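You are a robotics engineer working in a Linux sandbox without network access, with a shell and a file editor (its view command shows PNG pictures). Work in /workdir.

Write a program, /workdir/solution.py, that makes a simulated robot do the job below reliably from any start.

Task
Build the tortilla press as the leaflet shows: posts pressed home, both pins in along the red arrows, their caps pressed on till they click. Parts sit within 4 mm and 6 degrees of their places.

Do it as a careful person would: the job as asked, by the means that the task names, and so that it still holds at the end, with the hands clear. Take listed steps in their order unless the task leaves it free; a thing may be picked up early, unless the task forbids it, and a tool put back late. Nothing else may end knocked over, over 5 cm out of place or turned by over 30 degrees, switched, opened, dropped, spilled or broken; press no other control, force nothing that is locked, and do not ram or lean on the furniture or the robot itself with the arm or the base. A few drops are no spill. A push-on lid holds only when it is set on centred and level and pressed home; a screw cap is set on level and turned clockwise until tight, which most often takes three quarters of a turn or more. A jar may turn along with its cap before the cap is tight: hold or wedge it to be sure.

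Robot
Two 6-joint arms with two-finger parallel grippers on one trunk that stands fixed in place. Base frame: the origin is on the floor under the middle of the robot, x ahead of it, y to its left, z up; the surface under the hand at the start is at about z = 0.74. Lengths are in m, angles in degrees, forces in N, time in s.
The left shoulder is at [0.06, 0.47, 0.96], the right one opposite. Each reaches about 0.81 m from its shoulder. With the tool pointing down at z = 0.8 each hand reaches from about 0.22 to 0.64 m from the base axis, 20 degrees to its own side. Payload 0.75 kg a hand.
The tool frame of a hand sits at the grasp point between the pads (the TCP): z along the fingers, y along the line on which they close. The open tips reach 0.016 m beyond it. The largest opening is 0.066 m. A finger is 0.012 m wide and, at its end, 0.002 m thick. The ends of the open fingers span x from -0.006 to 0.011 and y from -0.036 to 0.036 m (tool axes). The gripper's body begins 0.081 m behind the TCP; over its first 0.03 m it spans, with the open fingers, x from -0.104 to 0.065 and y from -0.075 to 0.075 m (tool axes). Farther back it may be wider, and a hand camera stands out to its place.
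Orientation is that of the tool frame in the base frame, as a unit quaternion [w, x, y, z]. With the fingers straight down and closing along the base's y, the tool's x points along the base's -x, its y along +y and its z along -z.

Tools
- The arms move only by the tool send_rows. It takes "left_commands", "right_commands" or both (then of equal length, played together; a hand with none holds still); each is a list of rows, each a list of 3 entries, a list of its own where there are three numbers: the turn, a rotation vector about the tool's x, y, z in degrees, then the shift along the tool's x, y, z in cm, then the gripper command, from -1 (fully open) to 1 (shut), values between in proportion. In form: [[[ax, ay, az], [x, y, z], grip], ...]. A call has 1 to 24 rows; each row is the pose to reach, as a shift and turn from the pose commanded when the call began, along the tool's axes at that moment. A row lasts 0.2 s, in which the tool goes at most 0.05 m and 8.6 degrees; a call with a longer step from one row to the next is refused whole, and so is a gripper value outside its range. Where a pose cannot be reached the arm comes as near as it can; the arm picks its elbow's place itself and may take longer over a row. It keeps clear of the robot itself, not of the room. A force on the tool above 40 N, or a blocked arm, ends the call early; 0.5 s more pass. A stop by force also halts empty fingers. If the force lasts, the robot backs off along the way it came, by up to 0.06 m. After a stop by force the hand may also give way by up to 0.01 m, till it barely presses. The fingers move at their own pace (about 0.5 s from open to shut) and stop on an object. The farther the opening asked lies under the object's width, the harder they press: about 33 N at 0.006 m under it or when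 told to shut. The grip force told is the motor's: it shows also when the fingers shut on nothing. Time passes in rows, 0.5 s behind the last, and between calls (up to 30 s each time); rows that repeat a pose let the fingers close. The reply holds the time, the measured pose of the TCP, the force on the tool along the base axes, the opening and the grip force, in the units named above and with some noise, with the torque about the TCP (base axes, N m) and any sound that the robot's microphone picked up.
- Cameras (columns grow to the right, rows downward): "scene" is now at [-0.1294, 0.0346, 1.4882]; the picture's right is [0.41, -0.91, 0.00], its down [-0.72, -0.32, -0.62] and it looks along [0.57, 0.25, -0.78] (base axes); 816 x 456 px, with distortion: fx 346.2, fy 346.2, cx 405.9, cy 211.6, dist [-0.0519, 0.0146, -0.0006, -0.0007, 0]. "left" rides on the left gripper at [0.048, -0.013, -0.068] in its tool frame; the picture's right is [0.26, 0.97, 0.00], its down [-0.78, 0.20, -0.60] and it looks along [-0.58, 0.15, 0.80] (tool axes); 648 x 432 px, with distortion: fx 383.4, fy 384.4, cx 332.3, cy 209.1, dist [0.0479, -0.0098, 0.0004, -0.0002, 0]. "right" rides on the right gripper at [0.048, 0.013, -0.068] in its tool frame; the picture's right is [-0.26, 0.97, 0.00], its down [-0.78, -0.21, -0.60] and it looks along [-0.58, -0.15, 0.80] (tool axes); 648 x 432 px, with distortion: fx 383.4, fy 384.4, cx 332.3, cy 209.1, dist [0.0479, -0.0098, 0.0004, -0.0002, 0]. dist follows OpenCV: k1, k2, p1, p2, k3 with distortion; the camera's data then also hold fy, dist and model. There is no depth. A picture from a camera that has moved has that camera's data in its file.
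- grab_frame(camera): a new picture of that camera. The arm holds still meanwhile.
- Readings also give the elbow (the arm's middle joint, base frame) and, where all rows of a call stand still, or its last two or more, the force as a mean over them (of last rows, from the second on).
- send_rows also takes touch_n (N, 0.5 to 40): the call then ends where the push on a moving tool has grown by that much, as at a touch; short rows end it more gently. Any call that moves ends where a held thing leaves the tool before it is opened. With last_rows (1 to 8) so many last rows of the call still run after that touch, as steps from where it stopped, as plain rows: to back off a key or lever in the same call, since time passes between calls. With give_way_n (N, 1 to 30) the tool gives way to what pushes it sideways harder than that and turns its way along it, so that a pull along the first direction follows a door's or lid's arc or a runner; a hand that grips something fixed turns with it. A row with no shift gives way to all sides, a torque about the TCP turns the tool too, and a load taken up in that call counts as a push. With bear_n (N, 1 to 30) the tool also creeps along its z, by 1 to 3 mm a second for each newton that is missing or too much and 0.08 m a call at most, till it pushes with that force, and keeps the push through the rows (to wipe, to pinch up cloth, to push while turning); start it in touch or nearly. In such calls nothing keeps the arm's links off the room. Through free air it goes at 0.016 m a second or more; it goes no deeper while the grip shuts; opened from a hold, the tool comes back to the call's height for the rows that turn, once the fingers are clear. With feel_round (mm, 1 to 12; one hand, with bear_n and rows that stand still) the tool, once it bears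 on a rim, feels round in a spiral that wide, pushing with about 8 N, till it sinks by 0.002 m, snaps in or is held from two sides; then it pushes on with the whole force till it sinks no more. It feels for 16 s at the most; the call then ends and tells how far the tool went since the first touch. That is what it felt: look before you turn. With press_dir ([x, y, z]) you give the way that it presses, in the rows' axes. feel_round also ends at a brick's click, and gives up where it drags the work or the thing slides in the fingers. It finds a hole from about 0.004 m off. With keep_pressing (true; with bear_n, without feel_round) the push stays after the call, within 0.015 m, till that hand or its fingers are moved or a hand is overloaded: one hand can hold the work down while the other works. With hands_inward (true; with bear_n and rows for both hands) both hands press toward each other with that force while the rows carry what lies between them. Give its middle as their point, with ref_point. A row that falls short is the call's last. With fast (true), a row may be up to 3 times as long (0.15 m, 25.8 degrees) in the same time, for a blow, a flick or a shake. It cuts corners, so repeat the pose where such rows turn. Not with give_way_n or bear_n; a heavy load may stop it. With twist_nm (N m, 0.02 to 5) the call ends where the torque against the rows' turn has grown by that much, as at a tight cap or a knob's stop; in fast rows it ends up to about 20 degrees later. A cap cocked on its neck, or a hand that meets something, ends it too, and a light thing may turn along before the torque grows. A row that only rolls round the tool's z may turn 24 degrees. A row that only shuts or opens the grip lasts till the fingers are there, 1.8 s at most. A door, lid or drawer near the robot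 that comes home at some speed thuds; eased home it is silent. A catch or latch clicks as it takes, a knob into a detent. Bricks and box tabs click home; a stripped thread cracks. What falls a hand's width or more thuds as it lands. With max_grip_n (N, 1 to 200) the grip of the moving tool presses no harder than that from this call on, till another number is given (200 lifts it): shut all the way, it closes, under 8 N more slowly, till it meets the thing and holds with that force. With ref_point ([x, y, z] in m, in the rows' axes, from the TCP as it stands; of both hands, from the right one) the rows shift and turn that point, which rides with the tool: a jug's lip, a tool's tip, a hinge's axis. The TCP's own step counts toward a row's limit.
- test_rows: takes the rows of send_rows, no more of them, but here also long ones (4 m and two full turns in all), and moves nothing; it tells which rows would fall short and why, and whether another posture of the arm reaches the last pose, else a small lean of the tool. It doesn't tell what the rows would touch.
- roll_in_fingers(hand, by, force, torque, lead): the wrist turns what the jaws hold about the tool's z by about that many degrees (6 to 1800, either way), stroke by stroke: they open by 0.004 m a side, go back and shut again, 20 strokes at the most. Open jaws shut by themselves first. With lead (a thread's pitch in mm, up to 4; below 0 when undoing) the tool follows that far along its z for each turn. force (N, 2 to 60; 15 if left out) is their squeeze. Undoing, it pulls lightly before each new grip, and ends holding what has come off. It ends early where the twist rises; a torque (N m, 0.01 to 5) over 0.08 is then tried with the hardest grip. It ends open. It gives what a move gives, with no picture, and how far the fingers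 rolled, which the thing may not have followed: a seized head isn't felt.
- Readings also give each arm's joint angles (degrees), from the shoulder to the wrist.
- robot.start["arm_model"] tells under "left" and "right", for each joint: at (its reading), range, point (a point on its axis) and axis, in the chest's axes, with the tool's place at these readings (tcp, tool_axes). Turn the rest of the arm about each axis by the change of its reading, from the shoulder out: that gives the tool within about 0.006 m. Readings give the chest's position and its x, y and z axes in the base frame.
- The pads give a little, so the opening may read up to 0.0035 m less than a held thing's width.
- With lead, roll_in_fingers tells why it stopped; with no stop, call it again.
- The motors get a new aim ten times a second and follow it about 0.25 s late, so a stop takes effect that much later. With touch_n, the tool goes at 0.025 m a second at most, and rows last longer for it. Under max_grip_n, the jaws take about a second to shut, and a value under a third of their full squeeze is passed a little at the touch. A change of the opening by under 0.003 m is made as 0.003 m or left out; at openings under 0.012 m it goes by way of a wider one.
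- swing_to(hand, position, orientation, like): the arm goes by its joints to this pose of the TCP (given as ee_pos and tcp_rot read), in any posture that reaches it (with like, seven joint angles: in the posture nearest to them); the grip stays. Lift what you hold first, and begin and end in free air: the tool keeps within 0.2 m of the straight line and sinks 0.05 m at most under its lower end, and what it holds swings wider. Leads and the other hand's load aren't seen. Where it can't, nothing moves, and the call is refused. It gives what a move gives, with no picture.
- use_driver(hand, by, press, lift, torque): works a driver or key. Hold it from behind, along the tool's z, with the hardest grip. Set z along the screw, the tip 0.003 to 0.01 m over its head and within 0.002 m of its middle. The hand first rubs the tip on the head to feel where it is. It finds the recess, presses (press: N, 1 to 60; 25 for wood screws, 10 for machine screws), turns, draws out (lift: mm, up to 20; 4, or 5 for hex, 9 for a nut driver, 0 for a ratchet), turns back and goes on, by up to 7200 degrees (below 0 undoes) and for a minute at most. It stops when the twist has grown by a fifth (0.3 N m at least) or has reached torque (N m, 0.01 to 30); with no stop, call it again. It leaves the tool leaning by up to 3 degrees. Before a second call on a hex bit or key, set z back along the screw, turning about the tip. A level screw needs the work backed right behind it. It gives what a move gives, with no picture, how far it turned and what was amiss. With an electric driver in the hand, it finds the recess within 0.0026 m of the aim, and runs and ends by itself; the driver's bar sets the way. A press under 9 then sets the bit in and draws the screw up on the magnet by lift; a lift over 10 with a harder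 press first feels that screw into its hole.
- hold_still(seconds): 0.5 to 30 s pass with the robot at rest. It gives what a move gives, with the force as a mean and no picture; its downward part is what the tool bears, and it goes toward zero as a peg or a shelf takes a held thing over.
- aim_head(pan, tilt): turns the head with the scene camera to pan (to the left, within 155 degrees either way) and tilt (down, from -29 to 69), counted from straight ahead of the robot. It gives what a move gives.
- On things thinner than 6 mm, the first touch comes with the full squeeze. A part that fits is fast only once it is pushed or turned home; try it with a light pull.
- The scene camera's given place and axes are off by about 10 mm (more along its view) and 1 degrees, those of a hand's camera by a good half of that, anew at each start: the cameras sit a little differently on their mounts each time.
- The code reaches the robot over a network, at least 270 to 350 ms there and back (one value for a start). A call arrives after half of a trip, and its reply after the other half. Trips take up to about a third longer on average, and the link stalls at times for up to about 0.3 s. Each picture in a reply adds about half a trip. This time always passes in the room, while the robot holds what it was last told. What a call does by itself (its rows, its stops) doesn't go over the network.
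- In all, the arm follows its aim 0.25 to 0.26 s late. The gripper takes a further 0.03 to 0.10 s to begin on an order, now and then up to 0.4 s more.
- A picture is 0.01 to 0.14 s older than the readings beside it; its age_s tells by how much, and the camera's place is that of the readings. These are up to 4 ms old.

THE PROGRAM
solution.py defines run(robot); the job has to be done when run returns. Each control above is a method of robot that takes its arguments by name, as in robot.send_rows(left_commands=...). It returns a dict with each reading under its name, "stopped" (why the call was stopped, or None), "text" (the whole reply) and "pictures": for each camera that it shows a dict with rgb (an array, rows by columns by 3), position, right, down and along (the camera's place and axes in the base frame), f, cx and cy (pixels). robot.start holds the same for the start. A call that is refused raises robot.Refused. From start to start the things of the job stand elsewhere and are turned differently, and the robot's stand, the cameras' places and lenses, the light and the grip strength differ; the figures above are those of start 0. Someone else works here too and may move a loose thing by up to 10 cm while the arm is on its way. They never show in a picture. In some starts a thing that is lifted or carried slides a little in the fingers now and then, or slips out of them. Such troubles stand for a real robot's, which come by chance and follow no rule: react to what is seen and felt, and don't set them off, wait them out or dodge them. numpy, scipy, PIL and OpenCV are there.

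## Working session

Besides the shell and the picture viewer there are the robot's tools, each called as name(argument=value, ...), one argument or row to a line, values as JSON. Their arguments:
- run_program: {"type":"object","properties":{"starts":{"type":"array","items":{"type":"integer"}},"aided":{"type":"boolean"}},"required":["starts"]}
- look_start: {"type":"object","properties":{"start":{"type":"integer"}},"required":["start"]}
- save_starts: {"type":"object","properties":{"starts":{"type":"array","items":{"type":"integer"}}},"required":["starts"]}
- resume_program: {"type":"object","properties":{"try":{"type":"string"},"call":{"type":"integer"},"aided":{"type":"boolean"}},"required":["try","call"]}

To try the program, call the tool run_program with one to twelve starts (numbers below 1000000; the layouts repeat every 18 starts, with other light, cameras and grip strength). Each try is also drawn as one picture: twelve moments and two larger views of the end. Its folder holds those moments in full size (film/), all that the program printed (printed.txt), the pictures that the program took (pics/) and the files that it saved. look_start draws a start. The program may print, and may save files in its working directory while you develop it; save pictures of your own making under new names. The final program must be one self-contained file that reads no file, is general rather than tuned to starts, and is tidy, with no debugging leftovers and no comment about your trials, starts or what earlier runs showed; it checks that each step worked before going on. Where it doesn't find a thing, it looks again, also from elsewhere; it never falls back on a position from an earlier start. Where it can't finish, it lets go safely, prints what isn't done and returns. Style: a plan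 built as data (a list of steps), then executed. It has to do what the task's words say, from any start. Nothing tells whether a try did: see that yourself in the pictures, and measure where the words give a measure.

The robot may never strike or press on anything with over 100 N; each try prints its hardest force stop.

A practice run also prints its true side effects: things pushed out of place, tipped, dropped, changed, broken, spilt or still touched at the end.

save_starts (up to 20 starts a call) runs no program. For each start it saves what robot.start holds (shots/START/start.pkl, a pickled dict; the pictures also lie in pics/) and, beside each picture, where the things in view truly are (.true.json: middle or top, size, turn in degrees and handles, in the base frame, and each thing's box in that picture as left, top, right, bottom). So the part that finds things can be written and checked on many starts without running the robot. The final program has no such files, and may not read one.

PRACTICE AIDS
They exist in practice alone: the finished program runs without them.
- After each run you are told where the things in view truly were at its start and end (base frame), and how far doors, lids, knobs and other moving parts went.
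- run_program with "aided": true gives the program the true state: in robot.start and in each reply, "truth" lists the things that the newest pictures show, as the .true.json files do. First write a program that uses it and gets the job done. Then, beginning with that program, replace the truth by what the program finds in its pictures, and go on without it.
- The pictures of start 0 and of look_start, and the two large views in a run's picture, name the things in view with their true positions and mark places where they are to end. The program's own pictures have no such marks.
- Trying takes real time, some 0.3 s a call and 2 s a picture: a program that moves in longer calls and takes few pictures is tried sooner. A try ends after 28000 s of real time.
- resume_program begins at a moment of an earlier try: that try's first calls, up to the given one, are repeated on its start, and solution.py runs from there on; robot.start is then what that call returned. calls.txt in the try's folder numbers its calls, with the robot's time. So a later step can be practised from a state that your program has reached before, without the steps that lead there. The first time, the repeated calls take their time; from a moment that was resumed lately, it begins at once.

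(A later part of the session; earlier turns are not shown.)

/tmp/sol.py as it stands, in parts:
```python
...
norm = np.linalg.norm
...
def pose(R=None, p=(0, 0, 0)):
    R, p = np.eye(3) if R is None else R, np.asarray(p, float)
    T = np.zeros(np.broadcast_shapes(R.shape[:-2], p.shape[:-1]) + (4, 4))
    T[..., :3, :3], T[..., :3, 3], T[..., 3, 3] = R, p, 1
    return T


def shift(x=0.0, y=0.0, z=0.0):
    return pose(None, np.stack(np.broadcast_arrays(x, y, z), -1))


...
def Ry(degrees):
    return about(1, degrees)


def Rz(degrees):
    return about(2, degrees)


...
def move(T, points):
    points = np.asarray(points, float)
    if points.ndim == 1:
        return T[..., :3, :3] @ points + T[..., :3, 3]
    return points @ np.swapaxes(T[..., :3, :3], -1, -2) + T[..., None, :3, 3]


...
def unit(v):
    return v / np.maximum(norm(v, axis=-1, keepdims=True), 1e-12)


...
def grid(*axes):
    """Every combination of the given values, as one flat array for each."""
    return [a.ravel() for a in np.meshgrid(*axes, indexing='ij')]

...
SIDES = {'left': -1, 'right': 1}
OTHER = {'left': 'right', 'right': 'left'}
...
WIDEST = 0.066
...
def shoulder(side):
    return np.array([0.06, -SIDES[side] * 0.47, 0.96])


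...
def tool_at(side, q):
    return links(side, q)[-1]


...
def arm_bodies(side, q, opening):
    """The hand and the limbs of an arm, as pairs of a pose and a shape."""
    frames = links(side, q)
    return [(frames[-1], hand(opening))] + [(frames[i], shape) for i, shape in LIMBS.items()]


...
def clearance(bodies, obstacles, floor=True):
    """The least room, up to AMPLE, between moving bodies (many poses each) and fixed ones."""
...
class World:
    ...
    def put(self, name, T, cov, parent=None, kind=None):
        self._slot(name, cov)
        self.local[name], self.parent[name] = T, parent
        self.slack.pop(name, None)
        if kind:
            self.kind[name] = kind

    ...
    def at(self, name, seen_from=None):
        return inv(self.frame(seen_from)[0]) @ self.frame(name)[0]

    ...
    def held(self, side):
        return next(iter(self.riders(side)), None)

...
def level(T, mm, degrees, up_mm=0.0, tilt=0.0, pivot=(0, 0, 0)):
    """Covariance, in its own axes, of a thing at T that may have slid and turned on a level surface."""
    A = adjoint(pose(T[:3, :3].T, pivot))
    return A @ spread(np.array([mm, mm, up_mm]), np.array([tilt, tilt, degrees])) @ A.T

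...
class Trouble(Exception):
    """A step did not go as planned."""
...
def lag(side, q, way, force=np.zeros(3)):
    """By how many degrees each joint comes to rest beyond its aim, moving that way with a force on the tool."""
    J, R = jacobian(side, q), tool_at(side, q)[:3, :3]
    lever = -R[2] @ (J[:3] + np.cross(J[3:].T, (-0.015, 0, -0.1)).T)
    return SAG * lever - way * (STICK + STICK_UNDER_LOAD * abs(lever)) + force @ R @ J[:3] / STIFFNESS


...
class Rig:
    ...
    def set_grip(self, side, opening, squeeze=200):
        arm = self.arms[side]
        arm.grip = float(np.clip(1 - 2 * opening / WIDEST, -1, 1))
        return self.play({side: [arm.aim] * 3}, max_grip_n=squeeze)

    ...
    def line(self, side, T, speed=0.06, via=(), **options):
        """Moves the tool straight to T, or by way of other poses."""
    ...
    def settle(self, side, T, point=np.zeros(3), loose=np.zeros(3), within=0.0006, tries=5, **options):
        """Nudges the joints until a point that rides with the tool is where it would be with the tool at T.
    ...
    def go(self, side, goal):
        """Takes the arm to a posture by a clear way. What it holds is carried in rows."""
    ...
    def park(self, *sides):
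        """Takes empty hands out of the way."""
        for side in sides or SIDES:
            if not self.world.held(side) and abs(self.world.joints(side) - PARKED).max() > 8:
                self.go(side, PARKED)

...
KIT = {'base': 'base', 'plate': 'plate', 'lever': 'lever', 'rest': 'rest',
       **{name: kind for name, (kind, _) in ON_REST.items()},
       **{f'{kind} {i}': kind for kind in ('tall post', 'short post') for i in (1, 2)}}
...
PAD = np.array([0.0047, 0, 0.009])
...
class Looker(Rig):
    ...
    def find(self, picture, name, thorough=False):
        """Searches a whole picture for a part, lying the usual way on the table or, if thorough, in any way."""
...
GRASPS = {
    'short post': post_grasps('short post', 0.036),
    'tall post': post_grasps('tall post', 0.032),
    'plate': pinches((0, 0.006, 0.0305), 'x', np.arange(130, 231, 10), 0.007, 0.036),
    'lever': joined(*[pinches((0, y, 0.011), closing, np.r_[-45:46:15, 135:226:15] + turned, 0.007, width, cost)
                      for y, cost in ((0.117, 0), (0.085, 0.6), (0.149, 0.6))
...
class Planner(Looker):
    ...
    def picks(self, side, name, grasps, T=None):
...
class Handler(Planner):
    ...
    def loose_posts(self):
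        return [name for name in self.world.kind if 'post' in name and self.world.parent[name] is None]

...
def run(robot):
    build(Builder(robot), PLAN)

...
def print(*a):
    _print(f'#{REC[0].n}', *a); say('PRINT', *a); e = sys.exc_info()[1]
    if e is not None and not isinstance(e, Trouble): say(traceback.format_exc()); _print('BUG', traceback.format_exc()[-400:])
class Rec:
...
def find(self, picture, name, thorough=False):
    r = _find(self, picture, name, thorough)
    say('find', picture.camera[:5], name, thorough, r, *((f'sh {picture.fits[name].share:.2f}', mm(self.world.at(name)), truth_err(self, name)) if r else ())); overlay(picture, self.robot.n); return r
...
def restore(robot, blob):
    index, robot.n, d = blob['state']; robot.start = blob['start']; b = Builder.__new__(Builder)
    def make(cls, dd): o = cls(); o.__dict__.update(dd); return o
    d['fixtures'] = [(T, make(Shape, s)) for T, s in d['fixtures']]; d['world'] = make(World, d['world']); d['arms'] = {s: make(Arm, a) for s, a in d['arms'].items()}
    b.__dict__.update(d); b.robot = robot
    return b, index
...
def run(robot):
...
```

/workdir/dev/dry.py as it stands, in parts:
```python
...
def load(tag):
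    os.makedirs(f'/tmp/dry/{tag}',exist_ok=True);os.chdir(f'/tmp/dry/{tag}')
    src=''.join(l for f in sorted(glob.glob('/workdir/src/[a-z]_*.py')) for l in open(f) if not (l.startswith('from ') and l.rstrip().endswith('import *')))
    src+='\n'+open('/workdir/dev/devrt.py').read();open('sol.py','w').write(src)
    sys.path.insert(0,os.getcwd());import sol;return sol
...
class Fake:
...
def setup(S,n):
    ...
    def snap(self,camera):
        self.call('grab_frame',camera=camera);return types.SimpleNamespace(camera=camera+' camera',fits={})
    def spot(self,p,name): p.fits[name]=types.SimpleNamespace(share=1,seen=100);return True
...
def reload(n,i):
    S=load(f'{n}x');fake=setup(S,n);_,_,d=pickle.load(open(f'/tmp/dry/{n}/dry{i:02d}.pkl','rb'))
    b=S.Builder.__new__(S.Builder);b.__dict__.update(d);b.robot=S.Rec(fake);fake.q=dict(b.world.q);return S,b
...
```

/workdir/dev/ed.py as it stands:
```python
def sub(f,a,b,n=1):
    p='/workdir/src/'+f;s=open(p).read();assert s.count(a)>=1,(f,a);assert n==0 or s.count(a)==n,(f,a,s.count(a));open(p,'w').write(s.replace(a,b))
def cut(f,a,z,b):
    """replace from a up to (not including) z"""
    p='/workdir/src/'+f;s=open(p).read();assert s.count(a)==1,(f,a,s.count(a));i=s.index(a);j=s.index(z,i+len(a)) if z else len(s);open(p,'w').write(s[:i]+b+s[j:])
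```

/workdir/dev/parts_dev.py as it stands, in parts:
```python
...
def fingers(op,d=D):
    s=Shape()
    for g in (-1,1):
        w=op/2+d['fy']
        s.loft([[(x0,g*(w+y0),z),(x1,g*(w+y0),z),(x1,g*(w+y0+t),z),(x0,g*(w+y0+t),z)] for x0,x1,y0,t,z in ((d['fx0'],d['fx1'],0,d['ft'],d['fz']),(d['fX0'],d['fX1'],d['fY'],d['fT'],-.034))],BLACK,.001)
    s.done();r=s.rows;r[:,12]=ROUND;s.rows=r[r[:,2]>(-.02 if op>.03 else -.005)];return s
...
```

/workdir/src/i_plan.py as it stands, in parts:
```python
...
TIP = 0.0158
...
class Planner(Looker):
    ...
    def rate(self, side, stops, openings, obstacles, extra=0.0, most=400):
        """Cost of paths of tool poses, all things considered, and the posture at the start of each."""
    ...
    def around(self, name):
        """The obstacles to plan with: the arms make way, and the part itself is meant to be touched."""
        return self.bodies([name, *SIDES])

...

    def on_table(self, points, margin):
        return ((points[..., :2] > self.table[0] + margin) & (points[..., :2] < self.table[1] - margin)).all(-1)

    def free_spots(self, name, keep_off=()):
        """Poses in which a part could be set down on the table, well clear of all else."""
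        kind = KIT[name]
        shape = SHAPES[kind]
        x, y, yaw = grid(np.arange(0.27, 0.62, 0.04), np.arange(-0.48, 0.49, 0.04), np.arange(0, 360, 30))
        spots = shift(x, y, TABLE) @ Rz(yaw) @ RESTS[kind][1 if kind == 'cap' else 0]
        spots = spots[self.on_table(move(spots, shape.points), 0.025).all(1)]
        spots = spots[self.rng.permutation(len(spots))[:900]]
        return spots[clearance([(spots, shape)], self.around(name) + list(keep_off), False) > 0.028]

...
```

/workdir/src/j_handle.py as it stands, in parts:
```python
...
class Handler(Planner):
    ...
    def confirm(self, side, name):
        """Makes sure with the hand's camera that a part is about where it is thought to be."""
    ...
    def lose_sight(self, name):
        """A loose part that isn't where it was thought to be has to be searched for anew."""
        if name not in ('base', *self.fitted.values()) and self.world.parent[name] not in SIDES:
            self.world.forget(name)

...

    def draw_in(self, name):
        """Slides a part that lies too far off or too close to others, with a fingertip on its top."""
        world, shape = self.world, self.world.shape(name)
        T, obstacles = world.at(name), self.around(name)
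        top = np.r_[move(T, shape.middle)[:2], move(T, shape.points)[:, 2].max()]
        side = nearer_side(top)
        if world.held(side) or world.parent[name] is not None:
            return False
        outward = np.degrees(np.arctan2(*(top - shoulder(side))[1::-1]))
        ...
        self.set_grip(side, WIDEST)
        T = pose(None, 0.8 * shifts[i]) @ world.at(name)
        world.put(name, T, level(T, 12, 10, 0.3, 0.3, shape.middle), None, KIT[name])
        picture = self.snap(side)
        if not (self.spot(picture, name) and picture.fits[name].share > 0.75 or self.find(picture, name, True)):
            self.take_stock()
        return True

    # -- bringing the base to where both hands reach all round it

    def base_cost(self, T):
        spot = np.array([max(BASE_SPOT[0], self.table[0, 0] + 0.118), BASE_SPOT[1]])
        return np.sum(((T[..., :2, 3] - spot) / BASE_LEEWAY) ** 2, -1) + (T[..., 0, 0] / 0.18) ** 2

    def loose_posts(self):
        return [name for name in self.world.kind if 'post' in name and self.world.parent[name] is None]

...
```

```bash
cd /workdir && cat >> dev/dry.py <<'E'
def real(run,i):
    f=glob.glob(f'/workdir/runs/{run}/state{i:02d}_*.pkl')[0];n=int(run.split('start')[1])
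    S=load(f'{n}r');fake=setup(S,n)
    b,_=S.restore(S.Rec(fake),dict(state=pickle.load(open(f,'rb')),start=fake.start));fake.q=dict(b.world.q)
    for s,a in b.arms.items(): a.aim=b.world.q[s].copy();a.drift*=0;fake.op[s]=a.opening
    return S,b
E
cat > /tmp/t.py <<'E'
import sys;sys.path.insert(0,'/workdir/dev')
import dry,top,numpy as np,cv2
S,b=dry.real('011_start42',5)
print(b.table)
a=top.top(S,b,None)
S,b=dry.real('011_start42',1)
c=top.top(S,b,None)
cv2.imwrite('/tmp/top.png',np.vstack([c[200:,200:1000],a[200:,200:1000]]))
E
python3 /tmp/t.py; W=150 dev/lg 011_start42 19 48 | grep -v -E "settle|by_table" | head -40; cat src/h_look.py
```

```text
[[ 0.238 -0.625]
 [ 0.918  0.662]]
#19 ======== 1 bring the base within reach t=46.5 cpu=16
#19 > centre_base
#19 < best_slide 14.51 
#19 < best_slide 1.914 
#19 > set_aside tall post 1 (([454. 37. 740. 0. -0. -98.] .) ([442. 35. 740. 0. -0. -95.] .) ([430. 32. 740. 
#19 > pick_for (tall post 1) {left right}
#19 > pick left tall post 1 G[11. 0. 6. -0. -105. -0.] [248. -3. 750. -106. -36. -106.] [61. 38. 81. 17. 60. -90.]
#19 > close_on left tall post 1 G[11. 0. 6. -0. -105. -0.] [61. 38. 81. 17. 60. -90.]
#27 < hold left p [252.1 1.6 760.8] F [-0.7, 1.7, -0.2] op 0.0307 off [-0.1 0. 0.3 0. -0.1 -0.] 
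#28 STOPPED stopped in row 5 (left hand): the held thing left the tool; the commanded pose is now the measured one
#28 PRINT bring the base within reach: the tall post slipped out of the left hand
#28 > recover
#28 > centre_base
#28 < best_slide 3.528 
#28 < best_slide 1.961 
#28 > close_on left base G[-0. -109. 38. -122. 122. 11.] [59. 33. 84. -10. 57. 57.]
#38 < push [0. 0. 0.] left p [287.6 54.2 778.5] F [0.9, -3.9, -0.3] op 0.0371 
#42 > take_stock
#44 < best_slide 3.378 
#44 < best_slide 3.378 
#44 ======== 2 first short post t=93.6 cpu=19
#44 > begin short post[-29. 112. 34.]
#44 > take_stock
#45 > centre_base 9
#45 > offer (short post 1 short post 2) short post[-29. 112. 34.] (left right)
#45 > bring (short post 1 short post 2) short post[-29. 112. 34.] (left right)
#45 < placings left short post 1 0.3 n 42 
#45 < placings right short post 1 2.2 n 4 
#45 > pick_for (short post 1 short post 2) {left right}
#45 < by_air 4.568 
#45 < by_air 1.962 
#45 < transfers 4.957 cpu 1.3
#45 > pick left short post 1 G[11. -0. 29. -90. -0. 156.] [268. -93. 750. 67. -70. 67.] [66. 45. 73. 22. 37. -41.]
#45 > close_on left short post 1 G[11. -0. 29. -90. -0. 156.] [66. 45. 73. 22. 37. -41.]
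from g_rig import *

# ---------------------------------------------------------------- looking

KIT = {'base': 'base', 'plate': 'plate', 'lever': 'lever', 'rest': 'rest',
       **{name: kind for name, (kind, _) in ON_REST.items()},
       **{f'{kind} {i}': kind for kind in ('tall post', 'short post') for i in (1, 2)}}
LEAFLET = Shape().loft([ring(x, 0.2, -0.215, 0.215, z) for x, z in ((-0.012, 0), (0.115, 0.275))], STEEL, 0.03).done()
FLAT = ('base', 'rest')
PAD = np.array([0.0047, 0, 0.009])


def in_fingers(T, mm, degrees):
    """Covariance, in its own axes, of a thing at T in the tool's frame that may have slid between the pads."""
    A = adjoint(inv(T) @ pose(None, PAD))
    return A @ spread(mm * np.array([1, 0.15, 1]), degrees * np.array([0.2, 1, 0.2])) @ A.T


class Looker(Rig):
    """Keeps track of where things are."""

    def __init__(self, robot):
        super().__init__(robot)
        self.tables, self.table = {}, None
        for side, arm in self.arms.items():
            picture = Picture(robot.start['pictures'][side])
            self.tables[side], arm.mount = picture.table, inv(tool_at(side, self.world.q[side])) @ picture.told
        self.start_afresh()

    def start_afresh(self):
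        """Forgets all but where the hand cameras sit, which the fingertips in their first pictures tell."""
        readings, self.world = self.world.q, World()
        world = self.world
        world.q = readings
        world.put('scene camera', np.eye(4), spread(np.array([7, 7, 12]), 0.8), 'head')
        for side, arm in self.arms.items():
            camera = side + ' camera'
            world.put(camera, arm.mount, spread(np.array([4, 4, 6]), 0.4), side)
            fit = locate(Picture(self.robot.start['pictures'][side]), finger_shape(self.robot.start[side + '_opening']),
                         inv(arm.mount), world.doubt(side, camera), (), self.rng)
            if fit.share > 0.5:
                world.learn(side, camera, fit.T, fit.info, fit.pull, spread(0.1, 0.1))

    def snap(self, camera):
        picture = Picture(self.call('grab_frame', camera=camera)['pictures'][camera], self.tables.get(camera))
        self.tables[camera], picture.camera = picture.table, camera + ' camera'
        if camera == 'scene':
            self.world.head = picture.told
        else:
            self.world.read(camera, pinned(camera, self.world.q[camera], picture.told @ inv(self.arms[camera].mount), 0.03))
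            self.mask_fingers(picture, camera)
        return picture

    def mask_fingers(self, picture, side):
        for corners in hand(self.arms[side].opening).corners[:6]:
            picture.paint(picture.hidden, move(self.world.at(side, side + ' camera'), corners), 1)
        return picture

    def in_view(self, camera, but):
        """All that could stand in a camera's way, in its frame."""
        view, own = inv(self.world.at(camera)), camera.split()[0]
        bodies = self.bodies([*but, own])
        held = self.world.held(own)
        if held and held not in but:
            bodies.append((self.world.at(held), self.world.shape(held)))
        return [(view @ T, shape) for T, shape in bodies]

    def screens(self, camera, *but):
        return [solid for T, shape in self.in_view(camera, but) for solid in solids_at(shape.solids, T)]

    def may_have_moved(self, name):
        """How far a thing may have got since it was last seen, short of being taken away."""
        world = self.world
        if name in world.slack:
            return world.slack[name]
        if world.parent[name] in SIDES:
            return in_fingers(world.local[name], 6, 12)
        tipping = float(name not in FLAT)
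        return level(world.at(name), 6, 4, tipping, tipping, world.shape(name).middle)

    def spot(self, picture, name):
        """Looks for a thing about where it should be: True if it is there, False if not, None if out of view."""
        world, camera, moved = self.world, picture.camera, self.may_have_moved(name)
        T, cov = world.at(name, camera), world.doubt(name, camera) + spread(0.4, 0.3)
        fit = picture.fits[name] = locate(picture, world.shape(name), T, cov, self.screens(camera, name), self.rng)
        if fit.seen < 14:
            return None
        if (fit.share < 0.8 or fit.surprise > 15) and moved.any():
            whole, screens = world.whole(name, KIT[name]), self.screens(camera, name, *world.riders(name))
            stayed = Fit(picture, whole, fit.T, T, cov, screens) if world.riders(name) else fit
            other = locate(picture, whole, T, cov + moved, screens, self.rng)
            convincing = other.merit > stayed.merit + 3 + 0.07 * other.seen * (stayed.share > 0.55)
            if convincing and other.share > 0.64 and other.seen > 24 and other.surprise < 40:
                fit = picture.fits[name] = other
                world.loosen(name, moved)
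        if fit.share < 0.55 or fit.surprise > 40:
            return False
        world.learn(name, camera, fit.T, fit.info, fit.pull, EDGE_NOISE)
        return True

    def look(self, camera, *names):
        picture = self.snap(camera)
        return {name: self.spot(picture, name) for name in names}

    # -- finding

    def explained(self, picture, but):
        """The material that each pixel should show, going by all that is known."""
        canvas = np.full(picture.hidden.shape, BLUE, np.uint8)
        for T, shape in sorted(self.in_view(picture.camera, but), key=lambda body: -norm(move(body[0], body[1].middle))):
            for corners, stuff in zip(shape.corners, shape.stuffs):
                picture.paint(canvas, move(T, corners), stuff if shape in SHAPES.values() else UNKNOWN, 2)
            for corners in shape.marks:
                picture.paint(canvas, move(T, corners), UNKNOWN, 1)
        return np.where(picture.hidden > 0, UNKNOWN, canvas)

    def surfaces(self, raised, but):
        """Where a part may lie, as pairs of a height and a mask on the map."""
        (x0, y0), (x1, y1) = self.table
        surfaces = [(TABLE, (MAP_X > x0 - 0.08) & (MAP_X < x1) & (MAP_Y > y0) & (MAP_Y < y1))]
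        for name, top in (('base', DECK), ('plate', 0.02), ('rest', 0.004)):
            if raised and name in self.world.kind and name != but:
                T, size = self.world.at(name), self.world.shape(name).corners[0].max(0)
                on = move(inv(T), np.stack([MAP_X, MAP_Y, 0 * MAP_X], -1))
                surfaces.append((T[2, 3] + top, (abs(on[..., :2]) < size[:2] + 0.03).all(-1)))
        return [surface for surface in surfaces if surface[1].any()]

    def find(self, picture, name, thorough=False):
        """Searches a whole picture for a part, lying the usual way on the table or, if thorough, in any way."""
        world, camera, kind = self.world, picture.camera, KIT[name]
        shape, view, riders = world.whole(name, kind), inv(world.at(camera)), world.riders(name)
        before = world.at(name) if name in world.slots else None
        explained, doubt = self.explained(picture, [name, *riders]), np.sqrt(np.diag(world.doubt(camera)))
        tipping = thorough and name not in FLAT
        seen = [sighting for height, allowed in self.surfaces(tipping, name) for rest in RESTS[kind][:None if thorough else 1]
                for sighting in sightings(picture, view, explained, allowed, kind, rest, height)]
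        if thorough and before is not None:
            seen.append((0.5, before))
        if thorough and 'rest' in world.kind:
            seen += [(0.7, world.at('rest') @ T) for other, T in ON_REST.values() if other == kind
                     and all(gap(world.at(n), world.at('rest') @ T)[0] > 0.01 for n in world.kind if n != name)]
        screens, best, best_merit = self.screens(camera, name, *riders), None, -np.inf
        for score, T in sorted(seen, key=lambda sighting: -sighting[0])[:24]:
            cov = level(T, 5, 5 if shape.radius > 0.02 else 12, 1 + 1000 * doubt[2], 0.5 + np.degrees(doubt[3]) + 3 * tipping, shape.middle)
            fit = locate(picture, shape, view @ T, cov, screens, self.rng)
            merit = fit.merit + score * min(fit.seen, 150) * 0.6
            if before is not None and shape.radius > 0.1:
                merit -= gap(before, T)[1] / 10
            if fit.share > 0.6 and fit.seen > min(330 * shape.radius, 24) and merit > best_merit:
                best, best_merit = (fit, T, cov), merit
        if best:
            fit, T, cov = best
            world.put(name, T, level(T, 30, 20, 0.5 + 1.5 * tipping, 0.15 + 3 * tipping, shape.middle), None, kind)
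            world.learn(name, camera, fit.T, fit.info + inv(4 * cov), fit.pull, EDGE_NOISE)
            picture.fits[name] = fit
        return bool(best)

    def map_room(self, picture):
        view = inv(self.world.at('scene camera'))
        self.table = (_, y0), (x1, y1) = table_top(picture, view)
        foot = leaflet_foot(picture, view, self.table)
        y0, y1 = min(y0, -0.62), max(y1, 0.555)
        walls = [(0, x1, y1 + 0.01, y1 + 0.2), (0, x1, y0 - 0.2, y0), (x1, x1 + 0.2, y0, y1)]
        self.fixtures = [(np.eye(4), TRUNK)] + [(foot, LEAFLET)] * (foot is not None)
        self.fixtures += [(np.eye(4), Shape().loft([ring(*wall, z) for z in (TABLE, 1.4)], BLACK, 0.2).done()) for wall in walls]

    def find_kit(self, picture):
        """Searches the scene picture for all parts that aren't known yet."""
        for name in KIT:
            if name in self.world.kind:
                continue
            if name in ON_REST:
                if 'rest' in self.world.kind:
                    self.world.put(name, ON_REST[name][1], spread(np.array([2, 0.5, 0.4]), 0.5), 'rest', KIT[name])
            else:
                self.find(picture, name)

    def take_stock(self):
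        """Checks in a scene picture that the loose things are where they were, and searches for those that aren't."""
        world = self.world
        self.park()
        picture = self.snap('scene')
        for name in KIT:
            if name not in world.kind or world.parent[name] in (None, 'rest') and self.spot(picture, name) is False:
                found = name not in ON_REST and self.find(picture, name) or self.find(picture, name, True)
                if name == 'base' and not found:
                    self.seek(name)

    def seek(self, name):
        """Searches for a part with the hand cameras, all over the table."""
        world, (x0, _) = self.world, self.table[0]
        points = [np.array([x, y, TABLE]) for x in (x0 + 0.03, x0 + 0.28, x0 + 0.45) for y in (-0.1, 0.1, -0.36, 0.36)]
        last = world.at(name)[:3, 3] if name in world.slots else np.array([0.1, 0, TABLE])
        for point in sorted(points, key=lambda point: norm(point - last)):
            side = 'left' if point[1] > 0 else 'right'
            self.park(OTHER[side])
            q = self.viewpoints(side, point, (0.3, 0.36), 140)
            if len(q) and not world.held(side):
                self.set_grip(side, WIDEST)
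                self.go(side, q[0])
                picture = self.snap(side)
                if name not in ON_REST and self.find(picture, name) or self.find(picture, name, True):
                    return
        raise Trouble(f'the {KIT[name]} is nowhere to be seen')

    # -- where to look from

    def viewpoints(self, side, point, distances, lowest=105, keep_off=()):
        """Postures in which the hand's camera looks at a point, the easier ones first."""
        world, rng, n = self.world, self.rng, 2000
        eye = pose(None, point) @ Rz(rng.uniform(-180, 180, n)) @ Ry(rng.uniform(lowest, 180, n)) @ Rz(rng.uniform(-180, 180, n))
        T = eye @ shift(z=-rng.choice(distances, n)) @ Rx(rng.uniform(-12, 3, n)) @ inv(world.local[side + ' camera'])
        q = np.vstack([joints_for(side, T, flip) for flip in (1, -1)])
        read = q - world.offsets[side]
        q = q[((read > LOWEST + 4) & (read < HIGHEST - 4)).all(1) & (abs(q[:, 4]) > 12)]
        q = q[np.argsort(norm((q - world.joints(side)) * SWEEP, axis=1) + rng.uniform(0, 0.8, len(q)))[:300]]
        return q[clearance(self.moving(side, q), self.bodies([side]) + list(keep_off)) > 0.032] if len(q) else q

    def take_view(self, side, point, groups, distances=(0.15, 0.2, 0.26), keep_off=(), known=spread(4, 3)):
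        """Brings the hand's camera to where it adds most to what is known of how groups of things lie near a point."""
        world, camera = self.world, side + ' camera'
        postures = self.viewpoints(side, point, distances, keep_off=keep_off)[:24 * len(groups)]
        lens = self.mask_fingers(Picture(self.robot.start['pictures'][side]), side)
        screens = {name: solids_at(self.screens(camera, name), world.at(camera)) for group in groups for name in group}

        def doubt(q):
            view, noise = inv(tool_at(side, q) @ world.local[camera]), 0
            for group in groups:
                info = inv(spread(10, 8))
                for name in group:
                    T = world.at(name)
                    edges = Edges(lens, world.shape(name), view @ T, solids_at(screens[name], view), pitch=6)
                    seen, A = lens.index(edges.uv)[1], adjoint(inv(T) @ pose(None, point))
                    info = info + A.T @ edges.tell(0.4 * seen * (seen.sum() > 10))[0] @ A
                noise = noise + inv(info)
            cov = inv(inv(known) + inv(noise))
            return np.sqrt(np.trace(cov[:3, :3]) + 0.05 ** 2 * np.trace(cov[3:, 3:])) * (1 + 0.25 * norm((q - world.joints(side)) * SWEEP))

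        for q in sorted(postures, key=doubt)[:3]:
            try:
                self.go(side, q)
                return True
            except NoWay:
                continue
        return False

    # -- the first look

    def survey(self):
        """Finds the kit and learns from it how the cameras sit and how far off the arms' readings are."""
        self.park()
        self.call('aim_head', pan=0, tilt=53)
        self.start_afresh()
        world, first = self.world, self.snap('scene')
        self.map_room(first)
        self.find_kit(first)
        if 'base' not in world.kind:
            raise Trouble('the base is not in view')
        big = [name for name in world.kind if name not in ON_REST]
        before = {name: world.at(name, 'scene camera') for name in big}
        for side in SIDES:
            for offset in ((-0.13, 0, 0.03), (0.1, 0, 0.03), (-0.08, -SIDES[side] * 0.2, 0)):
                if self.take_view(side, world.at('base')[:3, 3] + offset, [['base']], (0.25, 0.3)):
                    if self.look(side, *big)['base'] is False:
                        raise Trouble('the base is not where it was')
            self.park(side)
        last = self.snap('scene')
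        for name, T in before.items():
            a, b = (locate(picture, SHAPES[KIT[name]], T, level(world.at(name), 2, 2, 0.1, 0.1), self.screens('scene camera', name), self.rng)
                    for picture in (first, last))
            if b.share < a.share - 0.25 or gap(a.T, b.T)[0] > 0.003:
                raise Trouble(f'the {KIT[name]} was moved while the cameras were being lined up on it')
        self.map_room(last)
        for name in KIT:
            if name not in world.kind:
                self.seek(name)
                self.find_kit(last)
```

View /tmp/top.png

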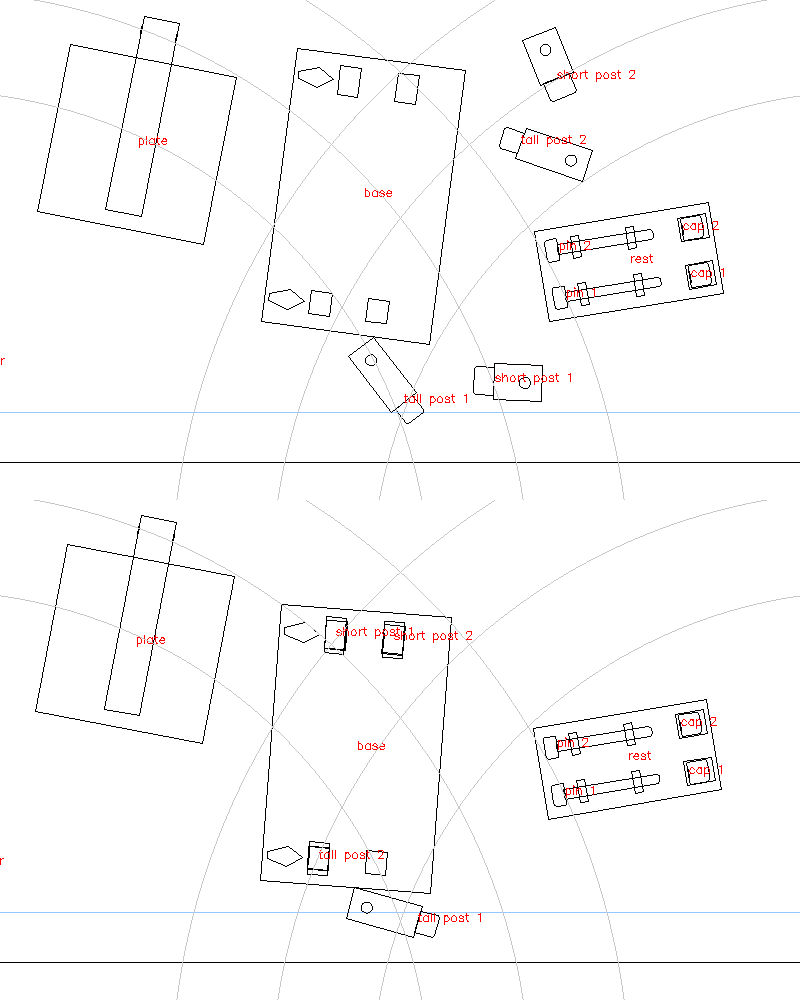

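```bash
cd /workdir && python3 dev/dry.py 3; ls /tmp/dry/3; cat > /tmp/t.py <<'E'
import sys;sys.path.insert(0,'/workdir/dev')
import dry,top,numpy as np,cv2
S,b=dry.reload(3,1)
print(b.table)
a=top.top(S,b,None)
for side in S.SIDES:
    for n in b.loose_posts(): print(side,n,b.picks(side,n,S.GRASPS[S.KIT[n]]).costs.min())
S,b=dry.reload(3,3)
c=top.top(S,b,None)
cv2.imwrite('/tmp/top.png',np.vstack([a[200:,200:1100],c[200:,200:1100]]))
E
python3 /tmp/t.py; sed -n 60,192p src/b_shapes.py
```

```text
3 t=118 calls=73 pics=24 cpu=10 base [418.  -3.  84.] slide_r=1 down=1 drag=2 | #72 second short post: there is no way to pick up the short post | #73 second short post: there is no way to pick up the short post | #73 Not done: second short post, first tall post, second tall post, plate, plate pin, plate cap, lever, lever 
dry00.pkl
dry01.pkl
dry02.pkl
dry03.pkl
log.pkl
log.txt
sol.py
start.pkl
[[ 0.208 -0.661]
 [ 0.834  0.602]]
left short post 1 inf
left short post 2 inf
left tall post 1 inf
left tall post 2 inf
right short post 1 inf
right short post 2 0.20304361273789712
right tall post 1 0.21827889324314112
right tall post 2 0.2056475828441195
        keep = np.ones(len(rows), bool)
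        for n1, n2 in ((rows[:, 6:9], rows[:, 9:12]), (rows[:, 9:12], rows[:, 6:9])):
            probe = rows[:, :3] + 0.0004 * n1 - 0.0003 * unit(n2 - n1 * np.sum(n1 * n2, 1, keepdims=True))
            for planes in self.solids:
                keep &= (probe @ planes[:, :3].T > planes[:, 3]).any(1)
        self.rows = rows[keep | (rows[:, 12] >= OPENING)]
        self.points = np.vstack(self.corners)
        self.middle = (self.points.min(0) + self.points.max(0)) / 2
        self.radius = norm(self.points - self.middle, axis=1).max()
        self.skin = thin(np.vstack([self.points, self.rows[:, :3]]), max(0.007, self.radius / 9))
        return self


def thin(points, pitch):
    return points[np.unique(np.floor(points / pitch).astype(int), axis=0, return_index=True)[1]]


def rect(x, y, z, y0=0.0):
    return np.array([(-x, y0 - y, z), (x, y0 - y, z), (x, y0 + y, z), (-x, y0 + y, z)])


def ring(x0, x1, y0, y1, z):
    return np.array([(x0, y0, z), (x1, y0, z), (x1, y1, z), (x0, y1, z)])


def section(x, y, z0, z1):
    return np.array([(-x, y, z0), (x, y, z0), (x, y, z1), (-x, y, z1)])


def disc(x, radius, sides=24):
    a = np.arange(sides) * 2 * np.pi / sides
    return np.c_[np.full(sides, x), radius * np.cos(a), radius * np.sin(a)]


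def solids_at(solids, T):
    out = []
    for planes in solids:
        n = planes[:, :3] @ T[:3, :3].T
        out.append(np.c_[n, planes[:, 3] + n @ T[:3, 3]])
    return out


def combined(bodies):
    """One shape made of several, which are given as pairs of a pose and a shape."""
    whole = Shape()
    for T, shape in bodies:
        whole.solids += solids_at(shape.solids, T)
        whole.corners += [move(T, corners) for corners in shape.corners]
        directions = shape.rows[:, 3:12].reshape(-1, 3, 3) @ T[:3, :3].T
        whole.rows += list(np.c_[move(T, shape.rows[:, :3]), directions.reshape(-1, 9), shape.rows[:, 12:]])
    return whole.done()


def outside(points, solids):
    """How far each point lies outside the solids, at the least; below zero inside."""
    return np.min([(points @ planes[:, :3].T - planes[:, 3]).max(-1) for planes in solids], 0)


# ---------------------------------------------------------------- the kit
# In the base's frame the arrows point along x and the short posts stand at +y. All holes run along x.

TABLE = 0.74
DECK = 0.034
SOCKET_X, SOCKET_Y, TENON = 0.029, 0.112, 0.020
POST_HEIGHT = {'short post': 0.048, 'tall post': 0.070}
POST_HOLE = {'short post': 0.031, 'tall post': 0.053}
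RIB_TOP, SHAFT, HEAD, CAP, KNOB = 0.042, 0.096, 0.012, 0.020, 0.011


def base_shape():
    shape = Shape().loft([rect(0.085, 0.138, 0), rect(0.085, 0.138, DECK)], OAK, 0.003)
    half = [(-0.0803, 0.0035), (-0.0603, 0.0035), (-0.0603, 0.010)]
    arrow = np.array([(x, y, DECK) for x, y in half + [(-0.0452, 0)] + [(x, -y) for x, y in half[::-1]]])
    for y, length in ((SOCKET_Y, 0.0145), (-SOCKET_Y, 0.0115)):
        for x in (-SOCKET_X, SOCKET_X):
            shape.outline(rect(0.0105, length, DECK, y) + (x, 0, 0), Z, OPENING, OAK)
        shape.outline(arrow + (0, y, 0), Z, MARK, RED)
    return shape.done()


def post_shape(kind, body, tenon, stuff):
    shape = Shape().loft([rect(0.01, body, 0), rect(0.01, body, POST_HEIGHT[kind])], stuff)
    shape.loft([rect(0.008, tenon - 0.002, -TENON), rect(0.01, tenon, 0.002 - TENON), rect(0.01, tenon, 0)], stuff)
    return shape.bore(0.01, 0, POST_HOLE[kind], stuff).done()


def plate_shape():
    shape = Shape().loft([rect(w, w, z) for w, z in ((0.0838, 0), (0.085, 0.0012), (0.085, 0.0188), (0.0838, 0.02))], OAK, 0.003)
    shape.loft([section(0.018, y, 0.02, RIB_TOP) for y in (-0.07, 0.127)], OAK)
    return shape.bore(0.018, SOCKET_Y, POST_HOLE['short post'], OAK).done()


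def lever_shape():
    shape = Shape().loft([section(w, y, 0, 0.022) for w, y in ((0.018, -0.015), (0.018, 0.17), (0.012, 0.214))], PINE)
    shape.loft([section(w, y, 0, 0.022) for w, y in ((0.012, 0.214), (0.012, 0.2635), (0.007, 0.27))], PINE)
    return shape.bore(0.018, 0, 0.011, PINE).done()


def knob(x0, x1, bevel0, bevel1):
    return [disc(x0, KNOB - bevel0), disc(x0 + bevel0, KNOB), disc(x1 - bevel1, KNOB), disc(x1, KNOB - bevel1)]


def pin_shape():
    shape = Shape().loft(knob(-HEAD, 0, 0.0016, 0.0006), BLACK)
    return shape.loft([disc(0, 0.0049), disc(SHAFT - 0.002, 0.0049), disc(SHAFT, 0.0029)], STEEL).done()


def cap_shape():
    return Shape().loft(knob(0, CAP, 0.0006, 0.0016), RED).outline(disc(0, BORE), -X, OPENING, RED).done()


def rest_shape():
    shape = Shape().loft([rect(0.088, 0.046, 0), rect(0.088, 0.046, 0.004)], PINE, 0.003)
    edges = len(shape.rows)
    for y in (-0.024, 0.024):
        for x0, x1, half, top in ((-0.054, -0.046, 0.011, 0.016), (0.002, 0.010, 0.011, 0.016), (0.055, 0.083, 0.012, 0.0078)):
            shape.loft([ring(x0, x1, y - half, y + half, z) for z in (0.004, top)], PINE, 0.01)
    del shape.rows[edges:]
    return shape.done()


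SHAPES = {
    'base': base_shape(),
    'plate': plate_shape(),
    'lever': lever_shape(),
    'rest': rest_shape(),
    'short post': post_shape('short post', 0.018, 0.014, WALNUT),
    'tall post': post_shape('tall post', 0.016, 0.011, PINE),
    'pin': pin_shape(),
    'cap': cap_shape(),
}
ON_REST = {f'{kind} {i + 1}': (kind, shift(x, y, 0.0163)) for kind, x in (('pin', -0.068), ('cap', 0.058))
           for i, y in enumerate((-0.024, 0.024))}
```

View /tmp/top.png

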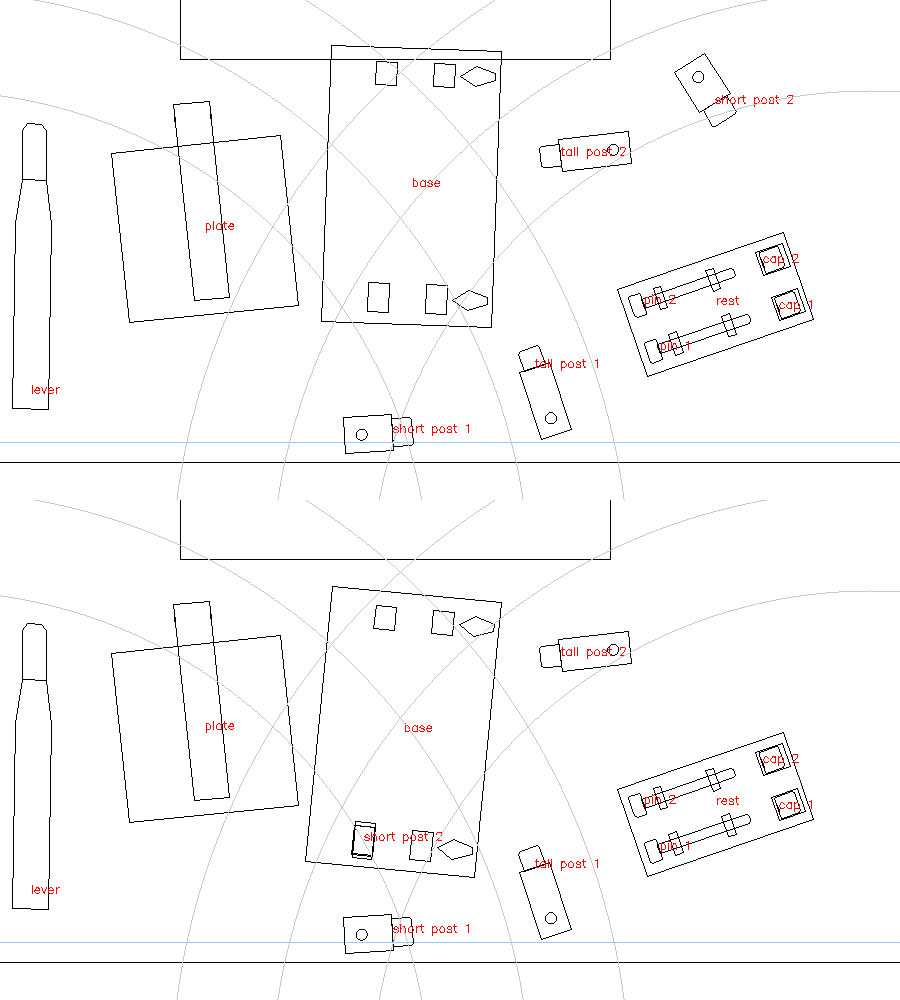

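```bash
cd /workdir && cat dev/ed.py && python3 - <<'E'
import sys;sys.path.insert(0,'dev')
from ed import *
cut('j_handle.py','    def draw_in(self, name):','    # -- bringing the base','''    def fingertip_places(self, side, name):
        """Tool poses with the shut pads on top of a lying part, the easiest first, and their costs."""
        T, shape = self.world.at(name), self.world.shape(name)
        size = np.ptp(shape.points, axis=0)
        along, azimuth, tilt = grid([0, -0.3, 0.3], np.arange(0, 360, 15), [-20, 0, 20, 35, 44, 50])
        points = move(T, shape.middle + along[:, None] * size * (size == size.max()))
        points[:, 2] = move(T, shape.points)[:, 2].max() + 0.005 * np.sin(np.radians(abs(tilt)))
        # Only the pads have grip: the hand leans so that they touch, and not the bare side of the fingers.
        touches = pose(None, points) @ Rz(azimuth) @ Ry(180 - tilt) @ Rz(180) @ shift(-PAD[0], 0, -TIP)
        extra = 3 * abs(along) + self.rng.random(len(tilt))
        costs = self.rate(side, np.stack([shift(z=0.04) @ touches, touches]), 0.0, self.around(name), extra, len(tilt))[0]
        best = np.argsort(costs)[:min(30, np.isfinite(costs).sum())]
        return touches[best], extra[best]

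    def useful_shifts(self, side, name):
        """Shifts by which a part can slide on the table, and how hard it would then be to pick up."""
        T, shape = self.world.at(name), self.world.shape(name)
        middle, obstacles = move(T, shape.middle), self.around(name)
        heading, length = grid(np.arange(0, 360, 15), [0.04, 0.08, 0.13])
        shifts = move(Rz(heading), X) * length[:, None]
        room = np.array([clearance([(pose(None, share * shifts) @ T, shape)], obstacles, False) for share in np.linspace(0, 1, 9)])
        inside = self.inside_edge(middle + shifts)
        fine = (room[1:] > np.minimum(room[0] - 0.002, 0.006)).all(0) & (inside > min(self.inside_edge(middle) - 0.001, 0.025))
        costs = 25 * np.clip(norm((middle + shifts - shoulder(side))[:, :2], axis=1) - 0.5, 0, None) + 8 * length
        costs += 80 * np.clip(0.03 - room[-1], 0, None) + 40 * np.clip(0.04 - inside, 0, None)
        picks = [min(self.picks(side, name, GRASPS[KIT[name]], pose(None, 0.85 * v) @ T).costs.min(), 6) for v in shifts[fine]]
        return shifts[fine], costs[fine] + picks

    def draw_in(self, name):
        """Slides a part that lies too far off or too close to others, with a fingertip on its top."""
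        world, shape, T = self.world, self.world.shape(name), self.world.at(name)
        options = []
        for side in [side for side in SIDES if not world.held(side) and world.parent[name] is None]:
            touches, awkward = self.fingertip_places(side, name)
            shifts, costs = self.useful_shifts(side, name) if len(touches) else ((), ())
            if len(shifts):
                t, s = grid(range(len(touches)), range(len(shifts)))
                stops = np.stack([shift(z=0.04) @ touches[t]] + [pose(None, share * shifts[s]) @ touches[t] for share in (0, 0.5, 1)])
                costs, postures = self.rate(side, stops, 0.0, self.around(name), awkward[t] + costs[s])
                i = costs.argmin()
                options.append((costs[i], side, touches[t[i]], shifts[s[i]], postures[i]))
        cost, *how = min(options, key=lambda option: option[0], default=[np.inf])
        if not np.isfinite(cost):
            return False
        side, touch, way, posture = how
        self.park(OTHER[side])
        self.set_grip(side, 0.03)
        self.go(side, posture)
        self.confirm(side, name)
        self.set_grip(side, 0)
        touch = pose(None, move(world.at(name), shape.middle) - move(T, shape.middle)) @ touch
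        self.line(side, shift(z=0.005) @ touch)
        self.settle(side, shift(z=0.005) @ touch, within=0.0015, tries=2)
        self.line(side, touch, free=False, force=8 * Z)
        self.line(side, pose(None, way) @ touch, 0.04, free=False, force=8 * Z - 4 * unit(way))
        self.line(side, shift(z=0.05) @ world.at(side), free=False)
        self.set_grip(side, WIDEST)
        T = pose(None, 0.85 * way) @ world.at(name)
        world.put(name, T, level(T, 12, 10, 0.3, 0.3, shape.middle), None, KIT[name])
        picture = self.snap(side)
        if not (self.spot(picture, name) and picture.fits[name].share > 0.75 or self.find(picture, name, True)):
            self.lose_sight(name)
            raise Trouble(f'the {KIT[name]} did not come along')
        return True

''')
sub('i_plan.py','''    def on_table(self, points, margin):
        return ((points[..., :2] > self.table[0] + margin) & (points[..., :2] < self.table[1] - margin)).all(-1)
''','''    def inside_edge(self, points):
        """How far points lie inside the table's edge."""
        return np.minimum(points[..., :2] - self.table[0], self.table[1] - points[..., :2]).min(-1)
''')
sub('i_plan.py','self.on_table(move(spots, shape.points), 0.025).all(1)','self.inside_edge(move(spots, shape.points)).min(1) > 0.025')
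E
grep -n "on_table" src/*; cat > /tmp/t.py <<'E'
import sys,time;sys.path.insert(0,'/workdir/dev')
import dry,top,numpy as np,cv2
S,b=dry.real('011_start36',2)
n='short post 2'
for r in (0.66,0.68,0.70,0.71,0.72,0.73,0.74,0.75):
  out=[]
  for yaw in (0,45,90):
    T=S.pose(None,S.shoulder('right')*(1,1,0)+(0,0,.75))@S.Rz(10)@S.shift(r)@S.Rz(yaw)@S.Ry(-90)@S.shift(z=-.014)
    b.world.put(n,T,S.level(T,1,1),None,'short post');t=time.time()
    to,ex=b.fingertip_places('right',n);out.append((len(to),round(float(b.picks('right',n,S.GRASPS['short post']).costs.min()),1)))
  print(r,out,round(time.time()-t,2))
E
python3 /tmp/t.py
```

```text
def sub(f,a,b,n=1):
    p='/workdir/src/'+f;s=open(p).read();assert s.count(a)>=1,(f,a);assert n==0 or s.count(a)==n,(f,a,s.count(a));open(p,'w').write(s.replace(a,b))
def cut(f,a,z,b):
    """replace from a up to (not including) z"""
    p='/workdir/src/'+f;s=open(p).read();assert s.count(a)==1,(f,a,s.count(a));i=s.index(a);j=s.index(z,i+len(a)) if z else len(s);open(p,'w').write(s[:i]+b+s[j:])
0.66 [(30, 0.7), (30, 2.1), (30, inf)] 0.04
0.68 [(30, 1.5), (30, inf), (30, inf)] 0.03
0.7 [(24, 2.4), (25, inf), (25, inf)] 0.03
0.71 [(15, 2.4), (15, inf), (14, inf)] 0.02
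0.72 [(11, 2.7), (9, inf), (6, inf)] 0.01
0.73 [(5, inf), (4, inf), (0, inf)] 0.01
0.74 [(2, inf), (0, inf), (0, inf)] 0.01
0.75 [(0, inf), (0, inf), (0, inf)] 0.01
```

```bash
cd /workdir && grep -h -B1 -A0 "robot's body" runs/011_start*/log.txt | grep -c TEXT; grep -l "robot's body" runs/011_start*/log.txt; grep -h "out of reach" runs/011_start*/log.txt | grep -v "robot's body" | cut -c1-200 | head; for r in 37 38 40 41 43 45 46 47 49; do echo -n "$r: "; awk '/========/{printf " | "} /TEXT heard: snap/{s=1} /< push/{ if(s){ match($0,/\[[^]]*\]/); split(substr($0,RSTART+1,RLENGTH-2),a," "); printf "%.0f ", sqrt(a[1]^2+a[2]^2+a[3]^2); s=0} }' runs/011_start$r/log.txt; echo; done; cat > /tmp/t.py <<'E'
import sys,time,pickle;sys.path.insert(0,'/workdir/dev')
import dry,top,numpy as np,cv2
S,b=dry.real('011_start38',4)
L=pickle.load(open('/workdir/runs/011_start38/log.pkl','rb'))
q=np.delete(L[185][2]['right_joint angles'],2);print(q, S.tool_at('right',q).round(2))
for f in (0,8,14,20,26,37):
    aim=q-S.lag('right',q,np.zeros(6),f*S.Z)
    print(f,(S.tool_at('right',aim)[:3,3]*1e3).round(),[round(1e3*S.clearance([(T[None],sh)],[(np.eye(4),S.TRUNK)],False)[0]) for T,sh in S.arm_bodies('right',aim,.031)])
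print([round(1e3*S.clearance([(T[None],sh)],[(np.eye(4),S.TRUNK)],False)[0]) for T,sh in S.arm_bodies('right',q+b.world.offsets['right'],.031)])
E
python3 /tmp/t.py
```

```text
6
runs/011_start38/log.txt
runs/011_start41/log.txt
37:  |  |  | 14  | 20  | 14  | 26  |  |  | 20  |  |  | 26  | 
38:  |  |  | 26  | 14  | 14  | 20  |  |  | 37  |  |  | 14  | 
40:  |  |  | 26  | 14  | 26  | 14  |  |  | 20  |  |  | 26  | 
41:  |  |  | 26  | 14  | 20  | 20  |  |  | 20  |  |  | 20  | 
43:  |  |  | 20  | 14  | 20  | 20  |  |  | 20  |  |  | 20  | 
45:  |  |  | 8  | 20  | 20  | 20  |  |  | 20  |  |  | 14  | 
46:  |  |  | 20  | 20  | 20  | 14  |  |  | 20  |  |  | 20  | 
47:  |  |  | 14  | 14  | 20  | 20  |  |  | 14  |  |  | 20  | 
49:  |  |  | 14  | 20  | 26  | 8  |  |  | 20  |  |  | 20  | 
[ 64.4  35.6 106.7 136.2  23.6  25.1] [[-0.03  1.    0.09  0.25]
 [ 0.55 -0.06  0.83  0.06]
 [ 0.83  0.08 -0.55  0.82]
 [ 0.    0.    0.    1.  ]]
0 [254.  63. 822.] [6, 50, 50]
8 [254.  63. 822.] [6, 50, 50]
14 [254.  63. 822.] [6, 50, 50]
20 [254.  63. 822.] [6, 50, 50]
26 [254.  63. 822.] [6, 50, 50]
37 [254.  63. 822.] [6, 50, 50]
[12, 50, 50]
```

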